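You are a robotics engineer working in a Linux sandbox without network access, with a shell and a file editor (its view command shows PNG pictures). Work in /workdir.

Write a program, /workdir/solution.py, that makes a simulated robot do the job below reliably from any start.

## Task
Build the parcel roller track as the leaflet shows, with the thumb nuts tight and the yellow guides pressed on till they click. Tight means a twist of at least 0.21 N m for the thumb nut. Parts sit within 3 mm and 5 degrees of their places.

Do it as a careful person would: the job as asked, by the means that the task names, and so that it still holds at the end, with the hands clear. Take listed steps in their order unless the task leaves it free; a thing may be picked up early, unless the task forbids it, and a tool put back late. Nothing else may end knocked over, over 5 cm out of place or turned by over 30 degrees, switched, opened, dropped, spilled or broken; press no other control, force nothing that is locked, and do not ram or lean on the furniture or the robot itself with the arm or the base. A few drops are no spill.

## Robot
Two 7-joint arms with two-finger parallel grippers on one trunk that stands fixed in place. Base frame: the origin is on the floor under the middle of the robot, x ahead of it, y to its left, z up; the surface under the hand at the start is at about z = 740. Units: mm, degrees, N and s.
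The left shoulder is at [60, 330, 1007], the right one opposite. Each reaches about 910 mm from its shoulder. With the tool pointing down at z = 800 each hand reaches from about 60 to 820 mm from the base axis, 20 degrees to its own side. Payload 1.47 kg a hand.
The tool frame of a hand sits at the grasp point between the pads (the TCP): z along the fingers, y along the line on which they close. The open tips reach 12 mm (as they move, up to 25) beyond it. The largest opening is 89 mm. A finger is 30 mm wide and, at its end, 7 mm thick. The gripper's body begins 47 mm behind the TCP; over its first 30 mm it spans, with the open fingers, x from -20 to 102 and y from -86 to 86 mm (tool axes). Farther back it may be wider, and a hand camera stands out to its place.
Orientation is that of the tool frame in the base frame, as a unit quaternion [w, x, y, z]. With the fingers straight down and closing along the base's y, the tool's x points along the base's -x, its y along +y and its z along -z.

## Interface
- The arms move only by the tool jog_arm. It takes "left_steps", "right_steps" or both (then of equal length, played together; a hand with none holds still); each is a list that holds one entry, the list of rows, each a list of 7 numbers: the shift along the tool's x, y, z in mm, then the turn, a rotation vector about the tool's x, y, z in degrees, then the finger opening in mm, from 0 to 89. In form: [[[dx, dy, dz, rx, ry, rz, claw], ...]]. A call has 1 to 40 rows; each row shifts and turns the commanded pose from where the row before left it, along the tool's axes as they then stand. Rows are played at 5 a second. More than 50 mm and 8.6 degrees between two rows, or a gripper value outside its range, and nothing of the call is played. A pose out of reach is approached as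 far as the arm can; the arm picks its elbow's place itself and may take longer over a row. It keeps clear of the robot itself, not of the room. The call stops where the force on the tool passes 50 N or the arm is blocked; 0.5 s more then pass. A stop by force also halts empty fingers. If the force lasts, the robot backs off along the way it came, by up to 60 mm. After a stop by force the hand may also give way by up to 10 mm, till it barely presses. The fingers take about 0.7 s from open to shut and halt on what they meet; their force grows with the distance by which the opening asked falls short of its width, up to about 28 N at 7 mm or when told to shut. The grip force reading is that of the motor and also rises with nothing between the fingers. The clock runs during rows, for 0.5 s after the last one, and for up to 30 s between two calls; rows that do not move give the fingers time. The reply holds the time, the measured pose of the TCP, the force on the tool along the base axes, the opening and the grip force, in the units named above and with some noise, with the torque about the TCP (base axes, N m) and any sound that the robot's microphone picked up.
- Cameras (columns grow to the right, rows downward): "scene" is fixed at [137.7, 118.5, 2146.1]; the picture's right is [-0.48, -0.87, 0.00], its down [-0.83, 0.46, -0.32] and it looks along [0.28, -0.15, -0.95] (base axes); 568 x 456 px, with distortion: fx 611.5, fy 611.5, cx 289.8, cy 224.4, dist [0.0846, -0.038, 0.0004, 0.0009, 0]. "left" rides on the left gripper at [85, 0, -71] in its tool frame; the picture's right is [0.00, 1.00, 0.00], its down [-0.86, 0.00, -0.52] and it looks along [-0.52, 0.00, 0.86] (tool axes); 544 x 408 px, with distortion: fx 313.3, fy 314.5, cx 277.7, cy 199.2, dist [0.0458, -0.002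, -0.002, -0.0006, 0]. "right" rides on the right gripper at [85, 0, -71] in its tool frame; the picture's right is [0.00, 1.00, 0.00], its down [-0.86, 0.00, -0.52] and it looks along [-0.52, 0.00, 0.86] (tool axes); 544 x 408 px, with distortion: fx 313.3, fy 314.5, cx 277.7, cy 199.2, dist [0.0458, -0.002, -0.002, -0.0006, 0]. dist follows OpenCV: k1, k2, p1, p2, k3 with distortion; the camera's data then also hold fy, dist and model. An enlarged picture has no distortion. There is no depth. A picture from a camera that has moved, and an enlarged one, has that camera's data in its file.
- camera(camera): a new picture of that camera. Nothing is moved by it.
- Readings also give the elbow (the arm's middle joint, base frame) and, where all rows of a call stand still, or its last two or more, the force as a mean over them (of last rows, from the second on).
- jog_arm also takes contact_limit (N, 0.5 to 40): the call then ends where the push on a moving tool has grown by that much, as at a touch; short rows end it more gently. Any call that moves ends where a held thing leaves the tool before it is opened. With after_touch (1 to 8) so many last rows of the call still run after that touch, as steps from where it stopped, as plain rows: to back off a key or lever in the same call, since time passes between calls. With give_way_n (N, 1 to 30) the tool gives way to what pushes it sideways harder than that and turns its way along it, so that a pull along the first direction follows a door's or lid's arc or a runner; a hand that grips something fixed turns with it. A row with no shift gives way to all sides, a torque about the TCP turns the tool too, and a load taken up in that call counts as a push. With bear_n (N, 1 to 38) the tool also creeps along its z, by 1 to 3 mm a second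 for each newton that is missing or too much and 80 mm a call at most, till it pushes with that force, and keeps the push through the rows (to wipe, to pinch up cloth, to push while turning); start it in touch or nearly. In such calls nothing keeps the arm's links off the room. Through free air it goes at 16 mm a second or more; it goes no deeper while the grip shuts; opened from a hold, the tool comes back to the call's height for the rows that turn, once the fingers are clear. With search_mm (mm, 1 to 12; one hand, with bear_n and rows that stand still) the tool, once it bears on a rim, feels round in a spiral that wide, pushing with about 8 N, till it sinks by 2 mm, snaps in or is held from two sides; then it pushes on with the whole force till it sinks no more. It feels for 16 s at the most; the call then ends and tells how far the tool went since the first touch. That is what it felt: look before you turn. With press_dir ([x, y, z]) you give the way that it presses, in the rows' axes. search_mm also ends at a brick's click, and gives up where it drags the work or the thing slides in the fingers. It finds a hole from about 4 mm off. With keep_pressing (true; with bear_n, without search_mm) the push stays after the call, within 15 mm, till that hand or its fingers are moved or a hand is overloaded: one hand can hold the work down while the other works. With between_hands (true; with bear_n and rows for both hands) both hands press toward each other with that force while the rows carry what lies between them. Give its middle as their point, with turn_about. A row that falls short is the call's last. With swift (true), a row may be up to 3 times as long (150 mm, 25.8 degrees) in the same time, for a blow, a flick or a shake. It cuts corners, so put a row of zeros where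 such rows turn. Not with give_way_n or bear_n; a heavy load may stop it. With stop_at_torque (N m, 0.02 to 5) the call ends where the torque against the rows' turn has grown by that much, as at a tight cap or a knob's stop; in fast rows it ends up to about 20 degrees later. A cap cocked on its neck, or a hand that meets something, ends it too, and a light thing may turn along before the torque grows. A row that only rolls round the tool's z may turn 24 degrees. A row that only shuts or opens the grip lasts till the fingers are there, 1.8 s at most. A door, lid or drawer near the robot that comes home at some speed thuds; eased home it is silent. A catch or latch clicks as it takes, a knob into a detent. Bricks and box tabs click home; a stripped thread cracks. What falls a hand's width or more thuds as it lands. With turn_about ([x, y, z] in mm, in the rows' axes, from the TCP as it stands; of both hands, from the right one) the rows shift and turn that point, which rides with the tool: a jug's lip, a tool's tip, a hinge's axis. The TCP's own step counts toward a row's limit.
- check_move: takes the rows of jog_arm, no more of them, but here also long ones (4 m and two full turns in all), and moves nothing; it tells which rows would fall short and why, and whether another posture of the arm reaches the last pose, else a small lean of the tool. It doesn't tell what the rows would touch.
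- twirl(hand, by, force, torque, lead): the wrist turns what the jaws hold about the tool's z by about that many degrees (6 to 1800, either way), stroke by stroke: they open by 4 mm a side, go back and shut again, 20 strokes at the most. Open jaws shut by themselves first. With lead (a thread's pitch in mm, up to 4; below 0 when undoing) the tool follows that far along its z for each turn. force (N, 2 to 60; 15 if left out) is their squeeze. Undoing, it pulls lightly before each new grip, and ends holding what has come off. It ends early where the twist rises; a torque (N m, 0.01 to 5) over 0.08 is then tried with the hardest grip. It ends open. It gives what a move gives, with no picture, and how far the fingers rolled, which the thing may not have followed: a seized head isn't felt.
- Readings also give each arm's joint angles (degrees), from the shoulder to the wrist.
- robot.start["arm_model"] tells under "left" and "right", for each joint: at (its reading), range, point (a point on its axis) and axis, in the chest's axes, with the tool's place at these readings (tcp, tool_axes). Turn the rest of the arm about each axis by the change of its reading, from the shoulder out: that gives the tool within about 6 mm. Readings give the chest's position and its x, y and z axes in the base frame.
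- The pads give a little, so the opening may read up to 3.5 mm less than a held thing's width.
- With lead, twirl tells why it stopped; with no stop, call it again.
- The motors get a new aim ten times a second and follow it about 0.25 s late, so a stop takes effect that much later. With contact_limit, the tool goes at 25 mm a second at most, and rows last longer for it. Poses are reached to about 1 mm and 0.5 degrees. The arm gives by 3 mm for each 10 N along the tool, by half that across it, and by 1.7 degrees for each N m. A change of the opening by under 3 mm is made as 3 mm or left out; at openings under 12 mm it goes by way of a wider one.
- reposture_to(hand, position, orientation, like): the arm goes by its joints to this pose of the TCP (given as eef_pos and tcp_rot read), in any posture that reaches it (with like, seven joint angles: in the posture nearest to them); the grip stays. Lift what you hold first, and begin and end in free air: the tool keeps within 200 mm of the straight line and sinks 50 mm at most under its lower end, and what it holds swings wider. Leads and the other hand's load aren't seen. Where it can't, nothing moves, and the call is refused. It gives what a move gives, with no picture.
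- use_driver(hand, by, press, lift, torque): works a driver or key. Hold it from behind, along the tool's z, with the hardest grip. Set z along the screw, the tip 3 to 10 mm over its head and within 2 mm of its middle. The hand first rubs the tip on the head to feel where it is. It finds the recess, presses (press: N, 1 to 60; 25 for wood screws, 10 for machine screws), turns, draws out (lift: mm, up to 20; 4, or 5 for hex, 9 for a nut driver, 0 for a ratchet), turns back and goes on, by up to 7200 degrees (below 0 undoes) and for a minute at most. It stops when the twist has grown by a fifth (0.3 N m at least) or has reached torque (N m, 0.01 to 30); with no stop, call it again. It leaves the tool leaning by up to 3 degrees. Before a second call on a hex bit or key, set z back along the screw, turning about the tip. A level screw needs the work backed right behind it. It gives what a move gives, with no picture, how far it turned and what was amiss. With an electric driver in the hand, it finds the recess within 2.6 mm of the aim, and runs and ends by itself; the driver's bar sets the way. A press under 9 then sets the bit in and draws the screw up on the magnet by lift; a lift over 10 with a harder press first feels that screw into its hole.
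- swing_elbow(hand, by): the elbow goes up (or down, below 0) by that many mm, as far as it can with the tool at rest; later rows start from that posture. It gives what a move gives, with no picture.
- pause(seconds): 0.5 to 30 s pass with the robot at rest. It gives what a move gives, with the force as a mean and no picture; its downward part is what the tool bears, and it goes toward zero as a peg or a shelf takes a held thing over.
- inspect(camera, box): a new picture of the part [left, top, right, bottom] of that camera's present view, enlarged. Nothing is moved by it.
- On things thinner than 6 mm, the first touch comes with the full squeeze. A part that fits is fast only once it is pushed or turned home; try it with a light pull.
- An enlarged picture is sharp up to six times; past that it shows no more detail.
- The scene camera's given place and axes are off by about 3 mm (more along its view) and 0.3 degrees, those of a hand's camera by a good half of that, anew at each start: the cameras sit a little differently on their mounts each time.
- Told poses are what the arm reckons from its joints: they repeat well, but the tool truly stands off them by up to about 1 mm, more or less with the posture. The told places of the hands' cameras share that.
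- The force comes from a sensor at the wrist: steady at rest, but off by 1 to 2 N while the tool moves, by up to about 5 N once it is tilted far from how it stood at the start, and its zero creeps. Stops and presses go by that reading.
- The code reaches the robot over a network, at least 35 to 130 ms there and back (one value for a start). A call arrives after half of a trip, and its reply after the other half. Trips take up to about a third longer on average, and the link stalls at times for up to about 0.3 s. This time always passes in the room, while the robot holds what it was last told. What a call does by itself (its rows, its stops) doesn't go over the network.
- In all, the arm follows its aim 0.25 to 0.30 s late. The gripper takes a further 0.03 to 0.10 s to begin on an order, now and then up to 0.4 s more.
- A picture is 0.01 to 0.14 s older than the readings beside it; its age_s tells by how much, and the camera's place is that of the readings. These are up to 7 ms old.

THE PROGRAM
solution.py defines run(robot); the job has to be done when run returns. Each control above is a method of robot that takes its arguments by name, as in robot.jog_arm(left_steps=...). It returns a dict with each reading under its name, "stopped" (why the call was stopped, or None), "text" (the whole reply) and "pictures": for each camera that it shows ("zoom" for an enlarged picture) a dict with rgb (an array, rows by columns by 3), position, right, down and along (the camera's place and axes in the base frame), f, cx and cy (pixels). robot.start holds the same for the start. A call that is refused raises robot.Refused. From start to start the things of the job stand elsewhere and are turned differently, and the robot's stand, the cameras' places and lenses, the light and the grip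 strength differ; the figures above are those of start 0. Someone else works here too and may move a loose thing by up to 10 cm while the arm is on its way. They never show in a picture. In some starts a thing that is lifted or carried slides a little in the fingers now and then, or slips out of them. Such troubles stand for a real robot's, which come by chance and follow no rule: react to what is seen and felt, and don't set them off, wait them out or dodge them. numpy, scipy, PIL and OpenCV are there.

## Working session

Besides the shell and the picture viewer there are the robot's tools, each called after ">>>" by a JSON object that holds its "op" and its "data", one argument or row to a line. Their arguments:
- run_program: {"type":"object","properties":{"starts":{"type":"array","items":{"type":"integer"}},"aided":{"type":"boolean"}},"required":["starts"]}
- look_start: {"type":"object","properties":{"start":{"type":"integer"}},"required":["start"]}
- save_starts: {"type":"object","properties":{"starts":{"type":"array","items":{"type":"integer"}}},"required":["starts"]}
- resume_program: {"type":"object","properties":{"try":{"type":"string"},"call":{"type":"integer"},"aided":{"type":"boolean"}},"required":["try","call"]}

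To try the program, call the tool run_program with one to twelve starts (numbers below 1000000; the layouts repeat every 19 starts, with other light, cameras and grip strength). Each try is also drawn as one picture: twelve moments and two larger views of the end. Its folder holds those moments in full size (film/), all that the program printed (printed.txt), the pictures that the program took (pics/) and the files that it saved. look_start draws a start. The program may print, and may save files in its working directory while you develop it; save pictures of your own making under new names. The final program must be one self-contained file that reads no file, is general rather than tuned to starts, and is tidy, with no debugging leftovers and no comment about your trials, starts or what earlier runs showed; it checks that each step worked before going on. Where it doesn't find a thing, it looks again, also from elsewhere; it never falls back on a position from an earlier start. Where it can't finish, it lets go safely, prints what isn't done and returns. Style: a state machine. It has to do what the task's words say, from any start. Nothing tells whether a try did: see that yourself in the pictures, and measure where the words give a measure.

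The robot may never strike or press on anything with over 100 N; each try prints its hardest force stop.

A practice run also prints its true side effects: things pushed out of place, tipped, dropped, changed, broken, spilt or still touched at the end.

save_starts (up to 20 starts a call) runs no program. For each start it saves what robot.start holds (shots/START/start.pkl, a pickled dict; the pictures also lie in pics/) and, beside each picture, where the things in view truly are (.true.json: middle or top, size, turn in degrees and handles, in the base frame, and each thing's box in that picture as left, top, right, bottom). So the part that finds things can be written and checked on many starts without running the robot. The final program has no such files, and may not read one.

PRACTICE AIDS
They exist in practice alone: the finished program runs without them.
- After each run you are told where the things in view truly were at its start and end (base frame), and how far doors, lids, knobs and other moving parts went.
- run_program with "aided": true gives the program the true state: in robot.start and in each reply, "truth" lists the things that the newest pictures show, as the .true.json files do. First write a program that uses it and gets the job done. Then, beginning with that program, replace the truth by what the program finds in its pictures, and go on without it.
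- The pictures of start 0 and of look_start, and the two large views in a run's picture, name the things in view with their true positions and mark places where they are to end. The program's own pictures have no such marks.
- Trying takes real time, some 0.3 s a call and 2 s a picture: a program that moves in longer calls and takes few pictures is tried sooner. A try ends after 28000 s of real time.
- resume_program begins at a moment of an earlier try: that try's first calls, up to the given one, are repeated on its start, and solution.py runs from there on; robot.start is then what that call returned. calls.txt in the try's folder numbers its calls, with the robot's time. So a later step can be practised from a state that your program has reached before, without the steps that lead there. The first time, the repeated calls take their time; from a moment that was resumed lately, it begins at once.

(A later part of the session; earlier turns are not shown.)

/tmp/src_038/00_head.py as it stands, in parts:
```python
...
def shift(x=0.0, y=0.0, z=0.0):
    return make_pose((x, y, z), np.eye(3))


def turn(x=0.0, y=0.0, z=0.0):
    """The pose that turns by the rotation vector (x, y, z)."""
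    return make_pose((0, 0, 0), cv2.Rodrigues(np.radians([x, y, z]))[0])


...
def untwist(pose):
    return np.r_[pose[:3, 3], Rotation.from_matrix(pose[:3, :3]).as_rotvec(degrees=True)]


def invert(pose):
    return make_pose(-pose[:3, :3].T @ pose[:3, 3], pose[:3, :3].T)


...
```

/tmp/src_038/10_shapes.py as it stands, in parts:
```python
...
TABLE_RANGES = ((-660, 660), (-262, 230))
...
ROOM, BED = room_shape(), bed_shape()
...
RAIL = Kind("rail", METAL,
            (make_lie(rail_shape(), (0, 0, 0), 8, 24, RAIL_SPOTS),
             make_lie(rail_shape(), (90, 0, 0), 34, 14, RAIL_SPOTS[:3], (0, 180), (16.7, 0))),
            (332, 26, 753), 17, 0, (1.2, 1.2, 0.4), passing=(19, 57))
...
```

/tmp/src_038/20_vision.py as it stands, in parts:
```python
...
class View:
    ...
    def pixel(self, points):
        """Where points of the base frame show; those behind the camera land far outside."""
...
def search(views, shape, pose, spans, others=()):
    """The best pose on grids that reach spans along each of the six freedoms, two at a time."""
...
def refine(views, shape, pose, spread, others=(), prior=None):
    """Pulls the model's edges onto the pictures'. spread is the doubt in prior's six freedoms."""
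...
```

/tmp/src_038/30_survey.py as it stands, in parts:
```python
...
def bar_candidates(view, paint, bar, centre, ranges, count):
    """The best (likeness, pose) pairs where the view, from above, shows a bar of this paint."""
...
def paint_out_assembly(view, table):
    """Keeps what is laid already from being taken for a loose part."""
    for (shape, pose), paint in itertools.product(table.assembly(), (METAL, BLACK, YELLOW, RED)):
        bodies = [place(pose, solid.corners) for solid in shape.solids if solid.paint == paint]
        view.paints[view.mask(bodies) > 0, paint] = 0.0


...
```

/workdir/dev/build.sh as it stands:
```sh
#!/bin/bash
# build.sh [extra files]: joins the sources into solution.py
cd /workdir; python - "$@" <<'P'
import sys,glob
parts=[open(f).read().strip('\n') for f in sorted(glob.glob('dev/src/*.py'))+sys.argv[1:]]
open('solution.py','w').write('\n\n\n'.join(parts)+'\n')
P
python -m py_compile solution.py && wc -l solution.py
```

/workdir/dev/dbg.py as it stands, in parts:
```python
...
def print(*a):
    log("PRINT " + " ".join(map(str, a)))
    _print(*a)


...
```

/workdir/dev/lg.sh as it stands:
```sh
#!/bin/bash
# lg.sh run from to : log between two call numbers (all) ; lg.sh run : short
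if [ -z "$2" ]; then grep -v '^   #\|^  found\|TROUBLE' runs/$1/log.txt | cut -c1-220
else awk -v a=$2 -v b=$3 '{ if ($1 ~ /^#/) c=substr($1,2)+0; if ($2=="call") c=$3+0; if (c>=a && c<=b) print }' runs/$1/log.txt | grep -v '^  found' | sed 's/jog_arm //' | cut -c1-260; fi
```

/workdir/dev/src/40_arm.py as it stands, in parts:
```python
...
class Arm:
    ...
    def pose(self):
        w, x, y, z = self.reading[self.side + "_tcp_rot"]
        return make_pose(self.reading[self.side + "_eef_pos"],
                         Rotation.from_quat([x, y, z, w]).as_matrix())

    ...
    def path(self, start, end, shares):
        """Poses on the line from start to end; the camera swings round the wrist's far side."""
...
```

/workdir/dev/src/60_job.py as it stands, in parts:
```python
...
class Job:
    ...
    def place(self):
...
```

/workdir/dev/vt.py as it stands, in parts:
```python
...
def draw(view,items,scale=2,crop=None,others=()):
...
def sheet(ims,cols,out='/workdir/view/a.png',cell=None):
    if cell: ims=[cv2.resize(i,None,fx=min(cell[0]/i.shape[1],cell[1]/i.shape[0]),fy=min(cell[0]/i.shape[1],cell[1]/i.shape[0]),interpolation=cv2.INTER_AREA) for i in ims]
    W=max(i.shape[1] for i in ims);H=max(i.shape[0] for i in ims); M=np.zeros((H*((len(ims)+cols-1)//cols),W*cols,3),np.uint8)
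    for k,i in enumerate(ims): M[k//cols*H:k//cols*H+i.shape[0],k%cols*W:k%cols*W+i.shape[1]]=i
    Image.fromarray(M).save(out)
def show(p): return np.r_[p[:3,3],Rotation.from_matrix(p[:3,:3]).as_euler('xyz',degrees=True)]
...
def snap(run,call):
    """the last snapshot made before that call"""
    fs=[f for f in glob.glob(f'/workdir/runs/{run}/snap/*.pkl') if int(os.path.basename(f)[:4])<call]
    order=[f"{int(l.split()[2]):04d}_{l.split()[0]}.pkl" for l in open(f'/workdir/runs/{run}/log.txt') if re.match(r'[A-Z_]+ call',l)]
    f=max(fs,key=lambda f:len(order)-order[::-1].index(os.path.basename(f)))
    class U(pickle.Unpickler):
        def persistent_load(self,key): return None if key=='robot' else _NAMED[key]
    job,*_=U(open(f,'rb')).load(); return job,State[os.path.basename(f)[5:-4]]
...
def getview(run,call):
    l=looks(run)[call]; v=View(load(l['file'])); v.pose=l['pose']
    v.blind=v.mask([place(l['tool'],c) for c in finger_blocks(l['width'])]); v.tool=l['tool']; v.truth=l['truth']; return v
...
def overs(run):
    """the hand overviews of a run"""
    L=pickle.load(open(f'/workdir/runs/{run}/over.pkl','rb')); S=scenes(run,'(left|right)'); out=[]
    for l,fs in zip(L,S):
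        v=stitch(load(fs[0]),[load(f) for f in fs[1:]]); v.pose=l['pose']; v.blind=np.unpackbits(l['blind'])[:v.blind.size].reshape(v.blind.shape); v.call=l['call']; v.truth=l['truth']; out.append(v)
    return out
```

```bash
cd /workdir; cat > /tmp/a.py <<'E'
import sys; sys.path.insert(0,'/workdir/dev')
from vt import *
run='040_start210'
O=[v for v in overs(run) if 80<v.call<165]
job,state=snap(run,82); T=job.table
print(len(O),[v.call for v in O])
ims=[]
for v in O[:4]:
    uv=v.pixel(place(T.bed,BED.box)); lo=np.maximum(uv.min(0)-120,0).astype(int); hi=(uv.max(0)+120).astype(int)
    ims.append((255*(v.rgb[lo[1]:hi[1],lo[0]:hi[0]]/255)**0.7).astype(np.uint8))
    paint_out_assembly(v,T)
    print('view',v.call)
    for l,g in bar_candidates(v,RAIL.paint,RAIL.bar,T.room,TABLE_RANGES,12):
        print('  ',round(float(l),2),show(g)[[0,1,5]])
sheet(ims,2,cell=(700,500))
E
python /tmp/a.py
```

```text
6 [94, 106, 118, 130, 142, 154]
view 94
   0.82 [ 686.76 -266.33   -0.1 ]
   0.63 [687.71 293.67   1.45]
   0.62 [ 686.71 -294.33   -1.65]
   0.62 [705.68 275.64  -0.1 ]
   0.61 [ 686.79 -250.33   -3.2 ]
   0.57 [ 686.81 -234.33    1.45]
   0.55 [673.65 259.69   3.01]
   0.54 [ 706.74 -280.36    9.21]
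   0.53 [755.11 -58.44 -57.51]
   0.52 [ 684.69 -308.33    1.45]
   0.51 [837.07 -84.58 -90.1 ]
   0.51 [687.61 233.67  -3.2 ]
view 106
   0.65 [683.68 273.68   1.45]
   0.64 [673.87 385.69  -0.1 ]
   0.62 [685.77 327.67  -0.1 ]
   0.61 [685.81 353.67   1.45]
   0.59 [673.97 449.69  -0.1 ]
   0.59 [687.72 297.67   1.45]
   0.58 [705.9  403.64   7.66]
   0.58 [673.65 257.69   4.56]
   0.56 [685.74 311.67   3.01]
   0.56 [687.84 371.67   1.45]
   0.55 [696.   463.66  -0.1 ]
   0.53 [687.92 417.67   1.45]
view 118
   0.77 [ 686.76 -264.33   -0.1 ]
   0.69 [ 688.71 -296.33    1.45]
   0.61 [ 686.73 -282.33   -6.3 ]
   0.58 [ 684.81 -234.33    1.45]
   0.57 [ 686.79 -248.33    4.56]
   0.56 [ 684.57 -376.33   -1.65]
   0.52 [ 694.52 -406.34   -0.1 ]
   0.46 [ 682.55 -390.32    1.45]
   0.44 [ 848.79 -250.6   -90.1 ]
   0.42 [ 666.86 -208.3    23.18]
   0.42 [ 744.26 -560.43   -0.1 ]
   0.39 [ 700.6  -362.35   -7.86]
view 130
   0.68 [683.82 359.68  -1.65]
   0.68 [683.86 383.68  -1.65]
   0.67 [695.72 301.66  -0.1 ]
   0.65 [699.76 323.65  -0.1 ]
   0.63 [683.69 279.68   1.45]
   0.6 [699.91 409.65   6.11]
   0.59 [685.79 339.67   1.45]
   0.59 [687.93 423.67   1.45]
   0.59 [683.98 451.68  -1.65]
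   0.59 [699.66 265.65  -3.2 ]
   0.54 [696.   465.66  -0.1 ]
   0.52 [849.74 311.4  -90.1 ]
```

View /workdir/view/a.png

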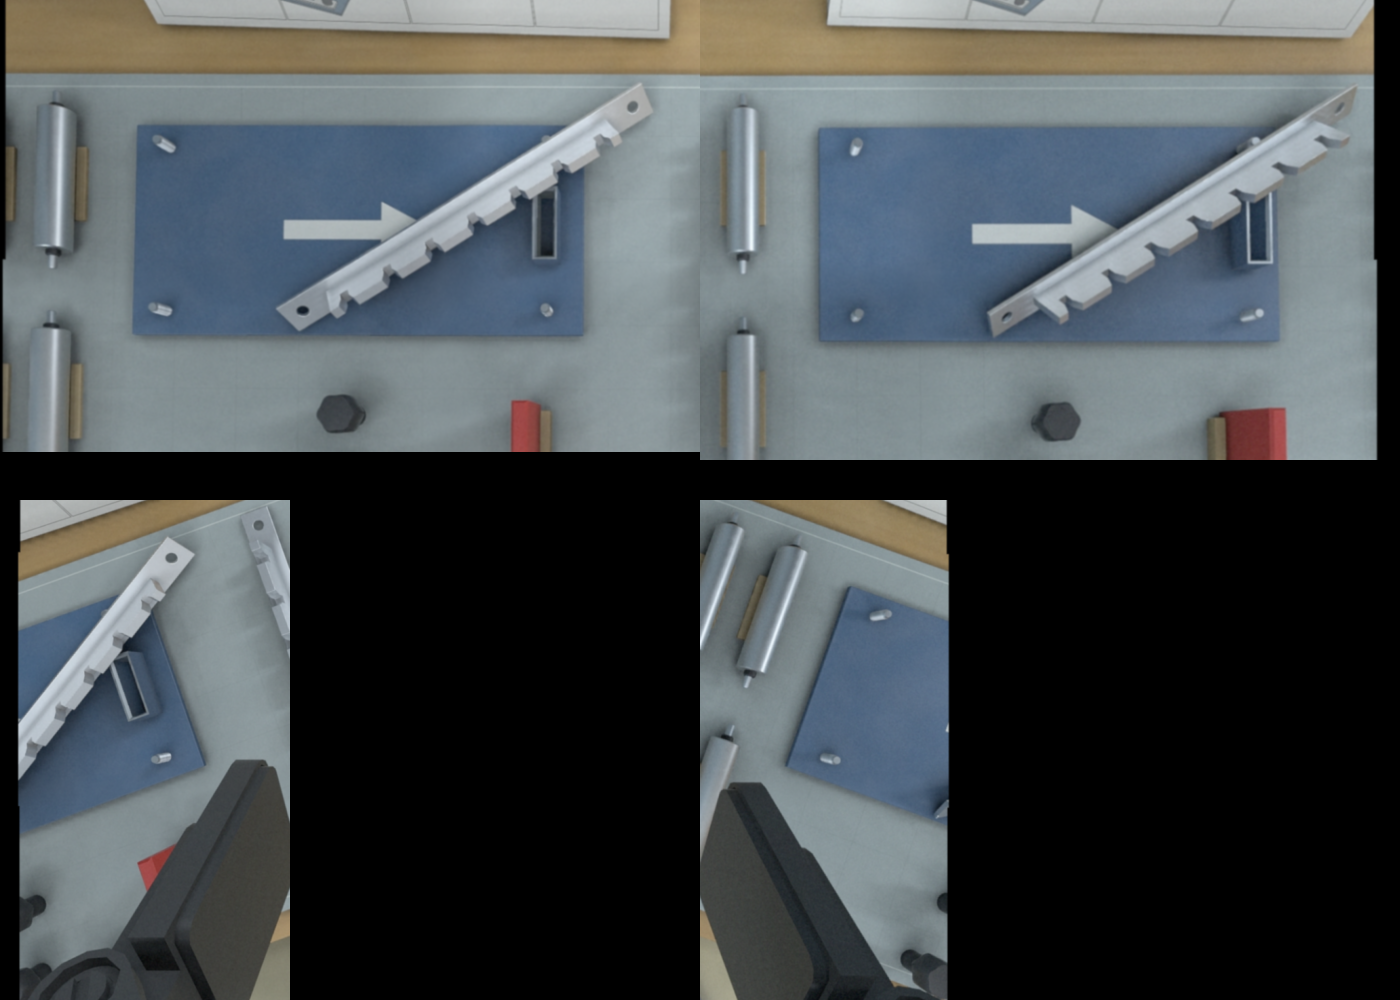

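```bash
cd /workdir; dev/lg.sh 040_start210 66 77; dev/lg.sh 040_start210 502 514;  cat > /tmp/a.py <<'E'
import sys; sys.path.insert(0,'/workdir/dev')
from vt import *
run='040_start210'
ims=[]
for c in (72,508):
    v=getview(run,c); job,state=snap(run,c)
    ims.append(draw(v,[(job.part.lie.shape,v.tool@job.held)],scale=1.3))
sheet(ims,2)
E
python /tmp/a.py
```

```text
   #66 camera left
  closely rail lie 0 match 0.57/386 [685.1, -205.6, 766.0, -0.0, -0.0, -0.1] from [685.0, -205.4, 766.0, -0.0, -0.0, -0.0]
GRIP call 66 t=91 cpu=22 slot 1 rail
   #67 t=92.7 l n=3  p=[580.2, -205.0, 813.1] F=[0.0, -0.1, 0.5] T=[0.01, 0.04, 0.0] w=27.5  
   #68 t=94.9 l n=8 {'contact_limit': 4.0} p=[580.4, -205.1, 784.2] F=[0.4, 0.0, 0.5] T=[0.01, 0.07, -0.02] w=27.5  
   #69 t=96.3 l n=2  p=[580.5, -205.2, 784.5] F=[0.9, -0.3, 0.7] T=[0.06, 0.12, -0.01] w=8.0  
   #70 t=97.8 l n=4 {'contact_limit': np.float64(7.7)} p=[580.1, -204.6, 795.7] F=[0.1, -0.2, -1.8] T=[0.03, 0.29, -0.01] w=8.0  
PLACE call 70 t=98 cpu=22 slot 1 rail
   #71 t=104.2 l n=26  p=[796.3, 134.9, 828.9] F=[0.2, 0.0, -1.2] T=[0.33, 0.07, -0.04] w=8.0  
   #72 camera left
  held [0.33, 0.37] change [0.0, 0.0, 0.0, 0.0, 0.0, 0.0] pose [798.8, 30.3, 810.4, 9.1, 0.1, -90.2]
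PRINT Trouble in PLACE: the rail is not in the fingers as it was
!! TROUBLE in PLACE
SET_DOWN call 72 t=104 cpu=23 slot 1 rail
   #73 t=105.9 l n=4 {'contact_limit': 7.0} p=[797.2, 134.7, 841.3] F=[0.4, 0.5, -1.7] T=[0.24, 0.07, -0.05] w=8.0  
   #74 t=111.7 l n=30  p=[666.6, -26.4, 941.1] F=[0.0, 0.0, 0.5] T=[0.03, 0.02, -0.02] w=0.0 stopped in row 14 (left hand): the held thing left the tool; the commanded pose is now the measured one 
PRINT Trouble in SET_DOWN: the left arm stopped: stopped in row 14 (left hand): the held thing left the tool; the commanded pose is now the measured one
!! TROUBLE in SET_DOWN
RECOVER call 74 t=112 cpu=25 slot 1 rail
   #75 t=112.9 l n=2  p=[666.6, -26.3, 941.3] F=[0.0, 0.0, 0.8] T=[0.04, 0.03, -0.02] w=6.1  
   #76 t=115.2 l n=8  p=[474.1, 87.0, 960.0] F=[0.0, -0.3, -0.1] T=[0.05, -0.01, 0.0] w=89.0  
   #77 t=117.9 reposture_to l n=0  p=[260.9, 519.6, 1000.0] F=[0.3, 0.0, 0.1] T=[0.01, 0.04, -0.01] w=89.0  
CHECK_BED call 77 t=118 cpu=25 slot 1 rail
   #502 camera left
  closely rail lie 0 match 0.51/415 [765.1, -58.3, 773.0, 0.0, -0.0, -78.2] from [765.8, -58.0, 773.0, 0.0, -0.0, -77.9]
GRIP call 502 t=846 cpu=533 slot 1 rail
   #503 t=848.0 l n=3  p=[743.6, 43.7, 820.2] F=[0.5, -0.8, 1.5] T=[0.22, 0.08, -0.02] w=27.5  
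   #504 t=850.2 l n=8 {'contact_limit': 4.0} p=[744.0, 43.9, 791.5] F=[0.3, -0.3, 1.5] T=[0.15, 0.06, -0.02] w=27.5  
   #505 t=851.6 l n=2  p=[743.9, 44.0, 791.7] F=[-0.1, -0.3, 1.9] T=[0.08, 0.04, -0.1] w=8.0  
   #506 t=853.2 l n=4 {'contact_limit': np.float64(8.9)} p=[743.7, 43.8, 803.3] F=[0.6, -1.0, -0.6] T=[0.47, 0.14, -0.11] w=8.0  
PLACE call 506 t=853 cpu=533 slot 1 rail
   #507 t=856.7 l n=14  p=[793.2, 134.0, 830.8] F=[-4.2, 1.2, 1.5] T=[-0.1, 0.43, -1.2] w=9.3  
   #508 camera left
  held [0.18, 0.16] change [0.0, 0.0, 0.0, 0.0, 0.0, 0.0] pose [791.8, 29.1, 815.0, 8.6, -1.5, -92.3]
PRINT Trouble in PLACE: the rail is not in the fingers as it was
!! TROUBLE in PLACE
SET_DOWN call 508 t=857 cpu=533 slot 1 rail
   #509 t=858.2 l n=4 {'contact_limit': np.float64(8.5)} p=[791.8, 132.5, 839.0] F=[-3.9, -0.6, -2.0] T=[0.68, 0.35, -1.04] w=9.3  
   #510 t=866.1 l n=34  p=[562.0, -262.9, 933.9] F=[0.2, -0.2, -1.1] T=[0.03, 0.34, 0.01] w=8.0  
PRINT Trouble in SET_DOWN: the left arm fell short
!! TROUBLE in SET_DOWN
RECOVER call 510 t=866 cpu=535 slot 1 rail
   #511 t=870.7 l n=40 {'contact_limit': 3.0} p=[561.5, -262.3, 863.5] F=[0.5, -0.4, -1.1] T=[0.05, 0.39, 0.02] w=8.0 stopped in row 20 (left hand): the force on the tool changed by as much as was asked; the commanded pose now lies on the row's line, as far al
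   #512 t=871.9 l n=2  p=[562.0, -262.6, 864.1] F=[0.2, -0.3, 1.0] T=[0.04, 0.09, 0.02] w=13.4  
   #513 t=875.1 l n=13  p=[369.2, -36.1, 960.1] F=[0.4, -0.3, 0.7] T=[0.05, 0.05, 0.0] w=89.0  
   #514 t=877.3 reposture_to l n=0  p=[259.7, 519.9, 999.9] F=[0.3, -0.3, 0.6] T=[0.06, 0.04, 0.01] w=89.0  
CHECK_BED call 514 t=877 cpu=535 slot 1 rail
```

View /workdir/view/a.png

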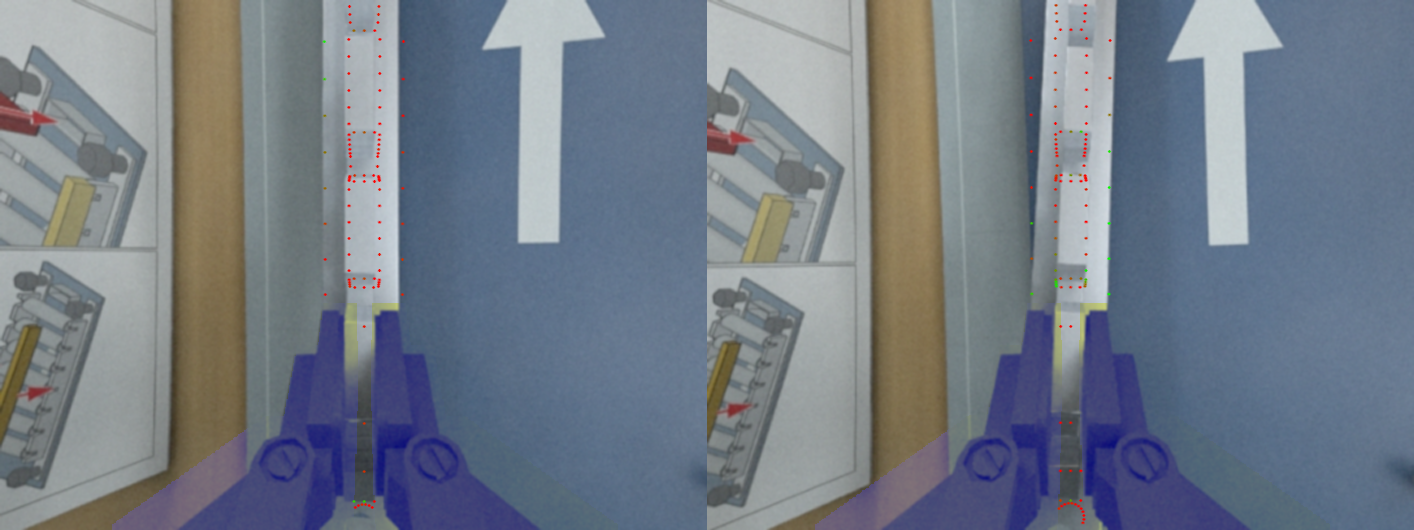

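```bash
cd /workdir; for r in $(ls runs | sort); do n=${r#*start}; n=${n%%_*}; [ -f runs/$r/log.txt ] || continue; if [ "$r" \> "020" ]; then grep -A1 '^APPROACH.*rail' runs/$r/log.txt | grep plan | awk -v r=$r -v n=$n '{printf "%s L%d %s %s cost %s spot %s lean %s roll %s\n", r, n%19, $2,$3,$5,$9,$13,$26}' ; fi; done | awk '{s=$8; gsub(/[\[,]/,"",s); if (s*s>900) print}' | tail -50
```

```text
020_start1 L1 PLACE left cost 17.6 spot [-104.6, lean -30.0, roll 9.0,
023_start20 L1 PLACE left cost 16.8 spot [-101.6, lean -20.0, roll 9.0,
027_start20 L1 PLACE left cost 16.8 spot [-101.6, lean -20.0, roll 9.0,
027_start20 L1 PLACE left cost 18.4 spot [-104.6, lean -30.0, roll 9.0,
028_start115 L1 PLACE left cost 16.8 spot [-101.6, lean -20.0, roll 9.0,
028_start20 L1 PLACE left cost 16.8 spot [-101.6, lean -20.0, roll 9.0,
028_start39 L1 PLACE left cost 17.6 spot [-104.6, lean -30.0, roll 9.0,
028_start58 L1 PLACE left cost 16.8 spot [-101.6, lean -20.0, roll 9.0,
028_start77 L1 PLACE left cost 16.7 spot [-101.6, lean -20.0, roll 9.0,
028_start96 L1 PLACE left cost 16.6 spot [-101.6, lean -20.0, roll 9.0,
029_start134 L1 PLACE left cost 16.7 spot [-101.6, lean -20.0, roll 9.0,
029_start54 L16 TURN_OVER right cost 3.6 spot [-101.6, lean 20.0, roll -45.0,
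029_start54 L16 TURN_OVER right cost 3.5 spot [-101.6, lean 20.0, roll -45.0,
029_start54 L16 TURN_OVER right cost 2.5 spot [-101.6, lean 20.0, roll -45.0,
029_start54 L16 TURN_OVER right cost 2.4 spot [-101.6, lean 20.0, roll -45.0,
029_start54 L16 TURN_OVER right cost 2.4 spot [-101.6, lean 20.0, roll -45.0,
029_start54 L16 TURN_OVER right cost 2.4 spot [-101.6, lean 20.0, roll -45.0,
029_start54 L16 TURN_OVER right cost 2.4 spot [-101.6, lean 20.0, roll -45.0,
029_start54 L16 TURN_OVER right cost 2.4 spot [-101.6, lean 20.0, roll -45.0,
030_start54 L16 TURN_OVER right cost 4.9 spot [-44.6, lean 20.0, roll -45.0,
037_start134 L1 PLACE left cost 16.7 spot [-101.6, lean -20.0, roll 9.0,
037_start153 L1 PLACE left cost 17.6 spot [-104.6, lean -30.0, roll 9.0,
040_start210 L1 PLACE left cost 17.6 spot [-104.6, lean -30.0, roll 9.0,
040_start210 L1 PLACE right cost 21.0 spot [-104.6, lean -30.0, roll -12.0,
040_start210 L1 PLACE left cost 17.3 spot [-104.6, lean -30.0, roll 9.0,
040_start210 L1 PLACE left cost 17.6 spot [-66.6, lean -30.0, roll 10.5,
```

```bash
cd /workdir; for r in $(ls runs | grep '^03[3-9]\|^040'); do [ -f runs/$r/log.txt ] || continue; awk -v r=$r '/^[A-Z_]+ call/{st=$1; kind=$8 $9} /^  held/{ if (kind ~ /rail/) {a=$2; b=$3; gsub(/[\[\],]/,"",a); gsub(/[\[\],]/,"",b); m=(a>b?a:b); printf "%s ", m}} END{print " <- " r}' runs/$r/log.txt; done | cut -c1-200 | tail -50
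```

```text
 <- 033_start134
 <- 034_start134
 <- 035_start134
 <- 036_start134
0.67 0.71  <- 037_start134
0.66 0.72  <- 037_start153
0.73 0.65  <- 037_start44
0.66 0.67  <- 037_start54
0.72 0.67  <- 037_start61
0.69 0.63  <- 037_start68
0.71 0.69  <- 038_start200
0.73 0.65  <- 038_start201
0.71 0.64  <- 038_start202
0.64 0.6  <- 038_start203
0.63 0.45  <- 038_start204
0.71 0.65  <- 038_start205
0.71 0.7  <- 038_start206
0.73 0.68  <- 038_start207
0.77 0.63  <- 038_start208
0.68 0.64  <- 038_start209
 <- 039_start201
0.37 0.68 0.72 0.72 0.7 0.69 0.69 0.71 0.7 0.71 0.73 0.7 0.71 0.73 0.66 0.18 0.63 0.55 0.59 0.68  <- 040_start210
0.69 0.64  <- 040_start211
0.64 0.72  <- 040_start212
0.73 0.68  <- 040_start213
0.64 0.64 0.66  <- 040_start214
0.74 0.68  <- 040_start215
0.72 0.68  <- 040_start216
0.65 0.65  <- 040_start217
0.58 0.53  <- 040_start218
0.67 0.65  <- 040_start219
0.78 0.68  <- 040_start220
0.7 0.63  <- 040_start221
```

```bash
cd /workdir; cat > /tmp/a.py <<'E'
import sys; sys.path.insert(0,'/workdir/dev')
from vt import *
run='040_start210'
ims=[]
for c in (72,508):
    v=getview(run,c); job,state=snap(run,c)
    shape=job.part.lie.shape; pose=v.tool@job.held
    res=[]
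    grip=invert(job.held)[:3,3]
    for pitch in np.arange(-12,12.1,2):
      for dx in (-10,-5,0,5,10):
        p=pose@shift(*grip)@turn(y=pitch)@shift(*-grip)@shift(x=dx)
        r=search([v],shape,p,(3,2.5,3,0,1,1.5 if c>100 else 0.5))
        f=refine([v],shape,r,(3,0.3,1,0.05,1,0.2))
        res.append((f.match,untwist(invert(pose)@f.pose),f.pose))
    res.sort(key=lambda r:-r[0])
    for r in res[:6]: print(c,round(r[0],2),r[1])
    ims.append(draw(v,[(shape,res[0][2])],scale=2.2)[:600,400:800])
    ims.append(draw(v,[],scale=2.2)[:600,400:800])
sheet(ims,4)
E
python /tmp/a.py
```

```text
72 0.52 [ 0.15  1.2  -5.94  0.    3.83  0.02]
72 0.51 [ 0.02  1.2  -5.49  0.    4.13  0.03]
72 0.48 [ -0.77   1.45 -10.26   0.01   5.8    0.25]
72 0.46 [ 0.91  1.29 -2.17  0.    0.57  0.16]
72 0.45 [-0.51  1.42 -9.55  0.01  4.84  0.22]
72 0.44 [ 0.55  1.29 -4.72  0.    2.29  0.14]
508 0.52 [ -0.35  -2.63 -15.28  -0.15   9.94  -1.76]
508 0.52 [ -0.32  -2.62 -14.48  -0.12   9.31  -1.75]
508 0.51 [ -0.32  -2.61 -14.35  -0.11   9.14  -1.75]
508 0.39 [ -1.49  -2.5  -18.88  -0.17  12.02  -1.7 ]
508 0.38 [  0.54  -2.61 -14.5   -0.09   6.61  -1.75]
508 0.37 [-12.84  -2.28 -13.04  -0.16   9.88  -1.81]
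```

View /workdir/view/a.png

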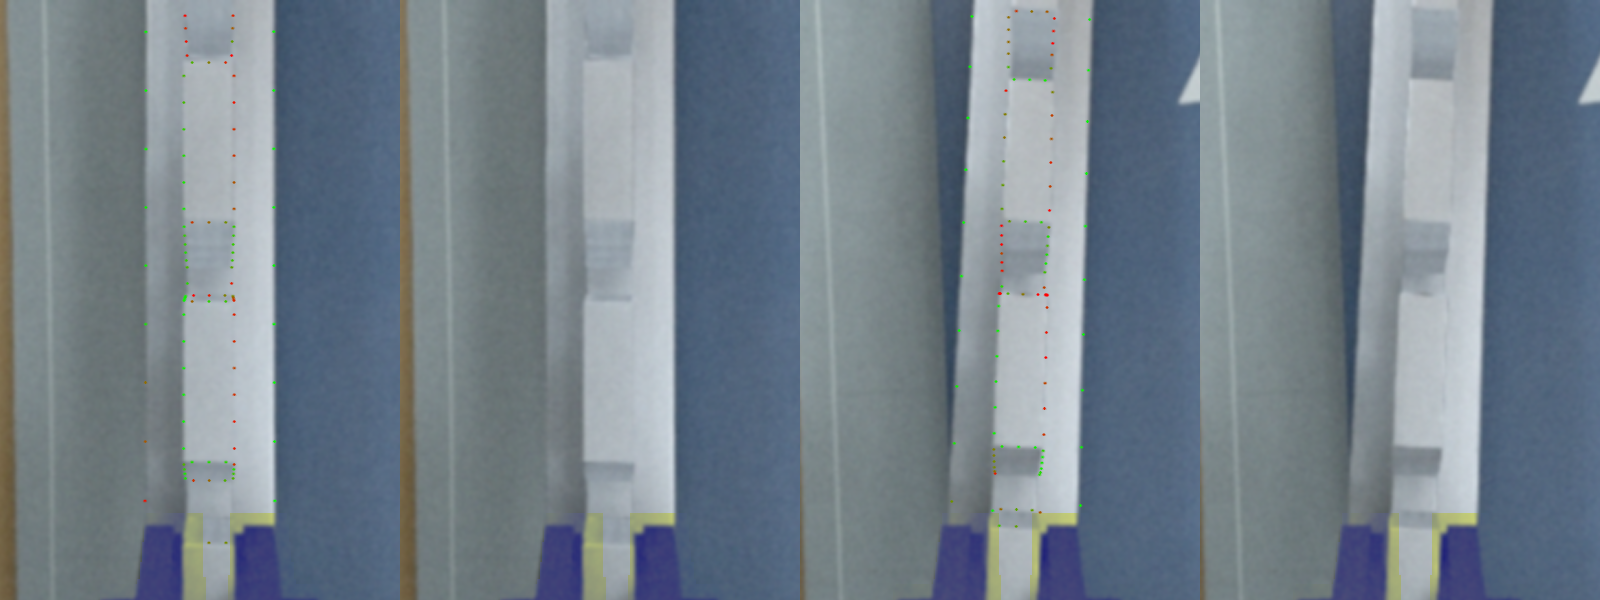

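```bash
cd /workdir; dev/lg.sh 040_start210 572 680 | grep -v 'camera\|track match' | cut -c1-190 | head -90
```

```text
  closely rail lie 0 match 0.58/408 [647.4, -208.4, 766.0, -0.0, -0.0, -3.7] from [647.3, -208.3, 766.0, 0.0, -0.0, -3.7]
GRIP call 572 t=937 cpu=559 slot 1 rail
   #573 t=939.1 l n=3  p=[581.1, -204.1, 812.6] F=[0.0, -0.2, 1.0] T=[0.04, 0.08, 0.01] w=27.5  
   #574 t=941.3 l n=8 {'contact_limit': 4.0} p=[581.1, -204.5, 785.1] F=[0.0, -0.3, 1.3] T=[0.06, 0.09, 0.02] w=27.5  
   #575 t=942.5 l n=2  p=[581.0, -203.9, 784.3] F=[0.0, 0.2, 1.1] T=[0.02, -0.18, 0.14] w=8.0  
   #576 t=944.1 l n=4 {'contact_limit': np.float64(8.1)} p=[581.3, -204.0, 796.4] F=[0.2, -0.3, -1.0] T=[0.08, 0.26, 0.03] w=8.0  
PLACE call 576 t=944 cpu=559 slot 1 rail
   #577 t=949.9 l n=24  p=[796.0, 96.4, 824.9] F=[0.3, -0.3, -0.9] T=[0.33, 0.08, -0.02] w=8.0  
  held [0.62, 0.63] change [-0.1, 0.9, 0.2, -0.0, 0.4, 0.1] pose [800.3, 29.9, 807.2, 10.6, 0.4, -89.8]
   #579 t=951.2 l n=3  p=[795.8, 96.5, 811.7] F=[0.3, -0.3, -0.8] T=[0.33, 0.08, -0.01] w=8.0  
   #580 t=953.0 l n=15 {'contact_limit': 3.0} p=[795.4, 95.5, 804.9] F=[0.2, -0.3, -0.6] T=[0.35, 0.07, 0.0] w=8.0 stopped in row 6 (left hand): the force on the tool changed by as much as w
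   #581 t=954.3 l n=11 {'contact_limit': 3.0} p=[795.4, 95.6, 803.6] F=[0.2, -0.5, -0.7] T=[0.36, 0.08, -0.02] w=8.0 stopped in row 3 (left hand): the force on the tool changed by as much as
   #582 t=955.5 l n=11 {'contact_limit': 3.0} p=[795.3, 95.8, 803.2] F=[0.4, -0.2, -0.3] T=[0.28, 0.1, -0.02] w=8.0 stopped in row 3 (left hand): the force on the tool changed by as much as 
   #583 t=957.1 l n=5 {'contact_limit': 7.0} p=[795.7, 96.2, 817.6] F=[0.3, -0.3, -0.7] T=[0.32, 0.08, -0.02] w=8.0  
  held [0.48, 0.55] change [0.1, 0.3, -0.7, -0.0, 0.4, -0.0] pose [799.7, 29.6, 799.5, 10.5, 0.6, -90.3]
   #585 t=958.3 l n=2  p=[795.4, 96.8, 811.7] F=[0.3, -1.6, -0.6] T=[0.29, 0.1, -0.05] w=8.0  
   #586 t=959.6 l n=15 {'contact_limit': 3.0} p=[795.3, 96.6, 808.4] F=[0.4, -1.6, -1.1] T=[0.35, 0.09, -0.02] w=8.0 stopped in row 4 (left hand): the force on the tool changed by as much as
   #587 t=960.6 l n=2  p=[795.3, 96.7, 808.6] F=[0.3, -1.2, -0.9] T=[0.37, 0.09, -0.01] w=8.0  
   #588 t=962.4 l n=13 {'contact_limit': 3.0} p=[795.5, 97.0, 800.4] F=[0.2, -1.3, -0.5] T=[0.26, 0.08, 0.01] w=8.0 stopped in row 6 (left hand): the force on the tool changed by as much as 
   #589 t=963.4 l n=2  p=[795.5, 97.0, 800.5] F=[0.0, -0.8, -0.5] T=[0.28, 0.09, 0.0] w=8.0  
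   #590 t=964.8 l n=9 {'contact_limit': 3.0} p=[795.2, 96.7, 797.9] F=[0.1, -0.8, 0.7] T=[0.19, 0.09, -0.02] w=8.0 stopped in row 4 (left hand): the force on the tool changed by as much as w
   #591 t=965.9 l n=8 {'contact_limit': 3.0} p=[795.4, 97.3, 797.0] F=[0.2, -0.3, -0.2] T=[0.19, 0.07, -0.01] w=8.0 stopped in row 3 (left hand): the force on the tool changed by as much as 
   #592 t=967.9 l n=7 {'contact_limit': 7.0} p=[795.3, 96.9, 818.1] F=[0.4, -0.3, -0.7] T=[0.34, 0.1, -0.04] w=8.0  
  held [0.56, 0.59] change [-0.0, -0.3, -1.0, -0.0, 0.7, -0.1] pose [799.4, 30.2, 799.6, 10.4, 0.8, -90.1]
   #594 t=969.1 l n=2  p=[795.6, 95.4, 812.3] F=[0.4, -0.2, -0.5] T=[0.35, 0.1, -0.02] w=8.0  
   #595 t=970.7 l n=15 {'contact_limit': 3.0} p=[795.4, 96.2, 807.6] F=[0.2, 0.3, -0.5] T=[0.41, 0.1, -0.04] w=8.0 stopped in row 5 (left hand): the force on the tool changed by as much as w
   #596 t=972.3 l n=12 {'contact_limit': 3.0} p=[795.4, 96.2, 800.8] F=[0.5, 0.3, -0.9] T=[0.31, 0.08, -0.03] w=8.0 stopped in row 6 (left hand): the force on the tool changed by as much as 
   #597 t=974.2 l n=9 {'contact_limit': 3.0} p=[795.3, 96.6, 794.1] F=[0.2, 0.2, -0.4] T=[0.25, 0.1, -0.02] w=8.0 stopped in row 6 (left hand): the force on the tool changed by as much as wa
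   #598 t=975.4 l n=2  p=[796.2, 95.7, 794.8] F=[1.7, -0.8, 2.4] T=[0.16, 0.09, -0.01] w=14.1  
CHECK call 598 t=975 cpu=559 slot 1 rail
   #599 t=979.3 l n=16  p=[748.8, 52.1, 920.2] F=[0.0, -0.4, 1.4] T=[0.1, 0.09, 0.02] w=88.3  
  laid rail match 0.61/237 off-home [0.2, -0.3, 0.6, 0.0, -0.2, 0.1] misfit [0.3 0.6 0.2]
CHOOSE call 600 t=979 cpu=560 slot 1 rail
LOOK call 600 t=979 cpu=560 slot 2 rail
  plan PLACE right cost 2.5 open 28 tool-in-part [-3.3, -0.0, 17.0, 180.0, -10.0, 0.0] grip [648.4, -261.0, 783.0, 180.0, -10.0, 1.2] goal [668.9, 29.4, 773.1, -0.0, 0.0, 90.0] slack 165,31
   #601 t=982.2 l n=9  p=[505.2, 150.1, 959.9] F=[0.4, -0.4, 0.7] T=[0.07, 0.05, 0.0] w=88.3  
   #602 t=984.0 reposture_to l n=0  p=[259.6, 520.1, 1000.5] F=[0.3, -0.3, 0.9] T=[0.05, 0.03, 0.01] w=88.3  
   #603 t=985.9 reposture_to r n=0  p=[535.2, -259.4, 960.1] F=[-0.8, 0.4, -0.8] T=[-0.05, -0.11, -0.02] w=88.3  
   #604 t=989.7 r n=16  p=[651.7, -242.7, 922.2] F=[-0.8, 0.1, -0.3] T=[-0.02, -0.11, 0.03] w=88.3  
  closely rail lie 0 match 0.63/250 [650.1, -261.6, 766.0, -0.0, -0.0, 1.2] from [650.1, -261.6, 766.0, -0.0, -0.0, 1.2]
APPROACH call 605 t=990 cpu=566 slot 2 rail
  plan PLACE right cost 2.0 open 28 tool-in-part [-3.3, 0.0, 17.0, 180.0, -10.0, 0.0] grip [646.8, -261.7, 783.0, 180.0, -10.0, 1.2] goal [668.9, 29.4, 773.1, -0.0, 0.0, 90.0] slack 167,31
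   #606 t=999.6 r n=15  p=[646.2, -261.4, 847.4] F=[-1.1, 0.9, -0.4] T=[-0.11, -0.16, -0.03] w=28.2  
  closely rail lie 0 match 0.63/462 [650.3, -261.4, 766.0, 0.0, -0.0, 1.1] from [650.4, -261.3, 766.0, 0.0, -0.0, 1.1]
GRIP call 607 t=1000 cpu=567 slot 2 rail
   #608 t=1001.4 r n=3  p=[646.5, -261.6, 811.6] F=[-1.0, 0.7, -0.7] T=[-0.08, -0.18, -0.03] w=28.2  
   #609 t=1003.6 r n=8 {'contact_limit': 4.0} p=[646.9, -261.6, 782.7] F=[-1.1, 0.5, -0.3] T=[-0.06, -0.17, -0.02] w=28.2  
   #610 t=1005.0 r n=2  p=[646.9, -261.5, 782.9] F=[-1.8, 0.6, 1.0] T=[-0.05, 0.15, 0.1] w=8.0  
   #611 t=1006.4 r n=4 {'contact_limit': np.float64(8.0)} p=[646.8, -261.5, 794.3] F=[-1.4, 0.3, -3.1] T=[-0.03, -0.21, -0.02] w=8.0  
PLACE call 611 t=1006 cpu=567 slot 2 rail
   #612 t=1012.1 r n=24  p=[668.4, 26.3, 817.4] F=[-1.2, 0.3, -2.6] T=[-0.02, -0.19, -0.04] w=8.0  
  held [0.68, 0.68] change [-0.3, -0.1, 0.2, -0.0, 0.1, -0.1] pose [668.5, 29.4, 800.6, -0.1, 0.1, 89.9]
   #614 t=1013.3 r n=2  p=[668.9, 26.7, 811.4] F=[-0.8, 0.2, -2.7] T=[-0.02, -0.11, -0.04] w=8.0  
   #615 t=1016.7 r n=16 {'contact_limit': 3.0} p=[668.6, 27.5, 789.9] F=[-0.7, 0.4, -2.3] T=[0.03, -0.09, -0.01] w=8.0 stopped in row 14 (right hand): the force on the tool changed by as muc
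   #616 t=1017.9 r n=2  p=[668.7, 27.5, 790.0] F=[-1.0, 0.5, -0.2] T=[-0.05, -0.14, -0.03] w=13.4  
CHECK call 616 t=1018 cpu=568 slot 2 rail
   #617 t=1022.4 r n=19  p=[650.9, 30.5, 929.2] F=[-1.0, 0.5, -0.9] T=[-0.06, -0.19, -0.03] w=88.3  
  laid rail match 0.61/239 off-home [-0.3, -0.0, -0.2, 0.0, -0.0, 0.1] misfit [ 0.3 -0.2  0.1]
REVIEW call 618 t=1022 cpu=568 slot 2 rail
   #619 t=1024.4 r n=5  p=[678.1, 30.0, 909.3] F=[-1.3, 0.3, -0.7] T=[-0.01, -0.23, -0.03] w=88.3  
  laid rail match 0.67/250 off-home [0.6, -0.7, 0.5, 0.0, 0.1, 0.0] misfit [0.9 0.5 0.1]
  laid rail match 0.61/208 off-home [-0.5, 0.1, -0.1, 0.0, 0.0, 0.1] misfit [ 0.6 -0.1  0.1]
CHOOSE call 620 t=1024 cpu=568 slot 2 rail
LOOK call 620 t=1024 cpu=569 slot 3 thumb nut
  plan PLACE right cost 2.3 open 51 tool-in-part [-6.6, 0.0, 28.7, 180.0, -20.0, 0.0] grip [505.1, -18.9, 796.2, 180.0, -20.0, 19.5] goal [800.8, -122.7, 785.5, 0.0, -0.0, 29.8] slack 250,30
   #621 t=1027.8 r n=11  p=[500.3, -20.6, 850.5] F=[-1.0, 0.5, -0.2] T=[-0.06, -0.16, -0.01] w=88.3  
  closely thumb nut lie 0 match 0.56/51 [510.3, -17.2, 767.5, 0.0, 0.0, -73.7] from [510.3, -17.2, 767.5, 0.0, 0.0, -73.2]
APPROACH call 622 t=1028 cpu=571 slot 3 thumb nut
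  plan PLACE right cost 2.3 open 51 tool-in-part [-6.6, 0.0, 28.7, 180.0, -20.0, 0.0] grip [505.7, -22.0, 796.2, -180.0, -20.0, 46.3] goal [800.8, -122.7, 785.5, 0.0, -0.0, 29.8] slack 252,3
   #623 t=1031.8 r n=7  p=[505.7, -22.0, 849.8] F=[-1.3, 0.2, -0.6] T=[0.02, -0.2, -0.07] w=50.6  
  closely thumb nut lie 0 match 0.59/92 [509.6, -17.5, 767.5, 0.0, 0.0, -70.7] from [509.5, -17.6, 767.5, 0.0, 0.0, -70.5]
GRIP call 624 t=1032 cpu=571 slot 3 thumb nut
   #625 t=1033.3 r n=3  p=[505.1, -22.1, 814.2] F=[-1.3, 0.4, -0.2] T=[-0.04, -0.19, -0.08] w=50.6  
   #626 t=1034.9 r n=5 {'contact_limit': 4.0} p=[505.4, -21.5, 796.1] F=[-1.2, 0.5, -0.2] T=[-0.06, -0.18, -0.07] w=50.6  
   #627 t=1036.3 r n=2  p=[505.4, -21.5, 796.2] F=[-1.3, 0.7, -0.3] T=[-0.06, -0.21, -0.09] w=30.7  
   #628 t=1037.7 r n=4 {'contact_limit': 7.0} p=[505.5, -21.8, 808.4] F=[-1.2, 0.0, -0.7] T=[0.03, -0.18, -0.06] w=30.7  
PLACE call 628 t=1038 cpu=571 slot 3 thumb nut
   #629 t=1042.5 r n=20  p=[795.9, -125.6, 830.4] F=[-1.3, 0.5, -0.5] T=[-0.06, -0.19, -0.07] w=30.7  
  held [0.71, 0.73, 0.3, 0.3] change [0.3, 0.1, 0.7, -0.0, -0.1, 0.0] pose [801.3, -122.4, 802.4, -0.0, -0.4, 29.8]
   #631 t=1043.8 r n=2  p=[794.6, -125.6, 823.1] F=[-1.6, 0.6, -0.6] T=[-0.05, -0.25, -0.08] w=30.7  
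   #632 t=1045.4 r n=10 {'contact_limit': 3.0} p=[795.0, -125.0, 814.8] F=[0.8, 0.8, -1.2] T=[-0.04, -0.15, -0.04] w=30.7 stopped in row 6 (right hand): the force on the tool changed by as m
   #633 t=1046.4 r n=2  p=[795.0, -125.0, 814.8] F=[-0.7, 0.5, -2.1] T=[-0.04, -0.22, -0.07] w=30.7  
   #634 t=1047.6 r n=2  p=[795.1, -124.9, 816.0] F=[-1.4, 0.6, -0.6] T=[-0.06, -0.22, -0.09] w=36.5  
CHECK call 634 t=1048 cpu=571 slot 3 thumb nut
   #635 t=1049.5 r n=6  p=[770.7, -138.5, 864.2] F=[-1.2, 0.6, -0.3] T=[-0.07, -0.17, -0.05] w=89.0  
  laid thumb nut match 0.73/41 off-home [-0.0, 0.4, 7.3, -0.0, 0.0, 2.6] misfit [0.4 7.3 0.1]
TIGHTEN call 636 t=1050 cpu=572 slot 3 thumb nut
   #637 t=1053.8 r n=17  p=[795.6, -123.5, 841.4] F=[-1.2, 0.6, -0.4] T=[-0.06, -0.19, -0.05] w=42.2  
   #638 t=1055.7 r n=7 {'contact_limit': 4.0} p=[795.4, -123.2, 813.7] F=[-1.6, 0.5, -0.3] T=[-0.05, -0.24, -0.05] w=42.2  
   #639 t=1058.3 r n=6  p=[794.8, -122.9, 813.5] F=[-3.1, -0.6, 0.7] T=[-0.01, -0.14, -0.06] w=33.3  
```

```bash
cd /workdir; echo '{"troubles":3,"clock":600,"until":1}' > dev/conf.json; dev/build.sh dev/dbg.py
```

```text
2313 solution.py
```

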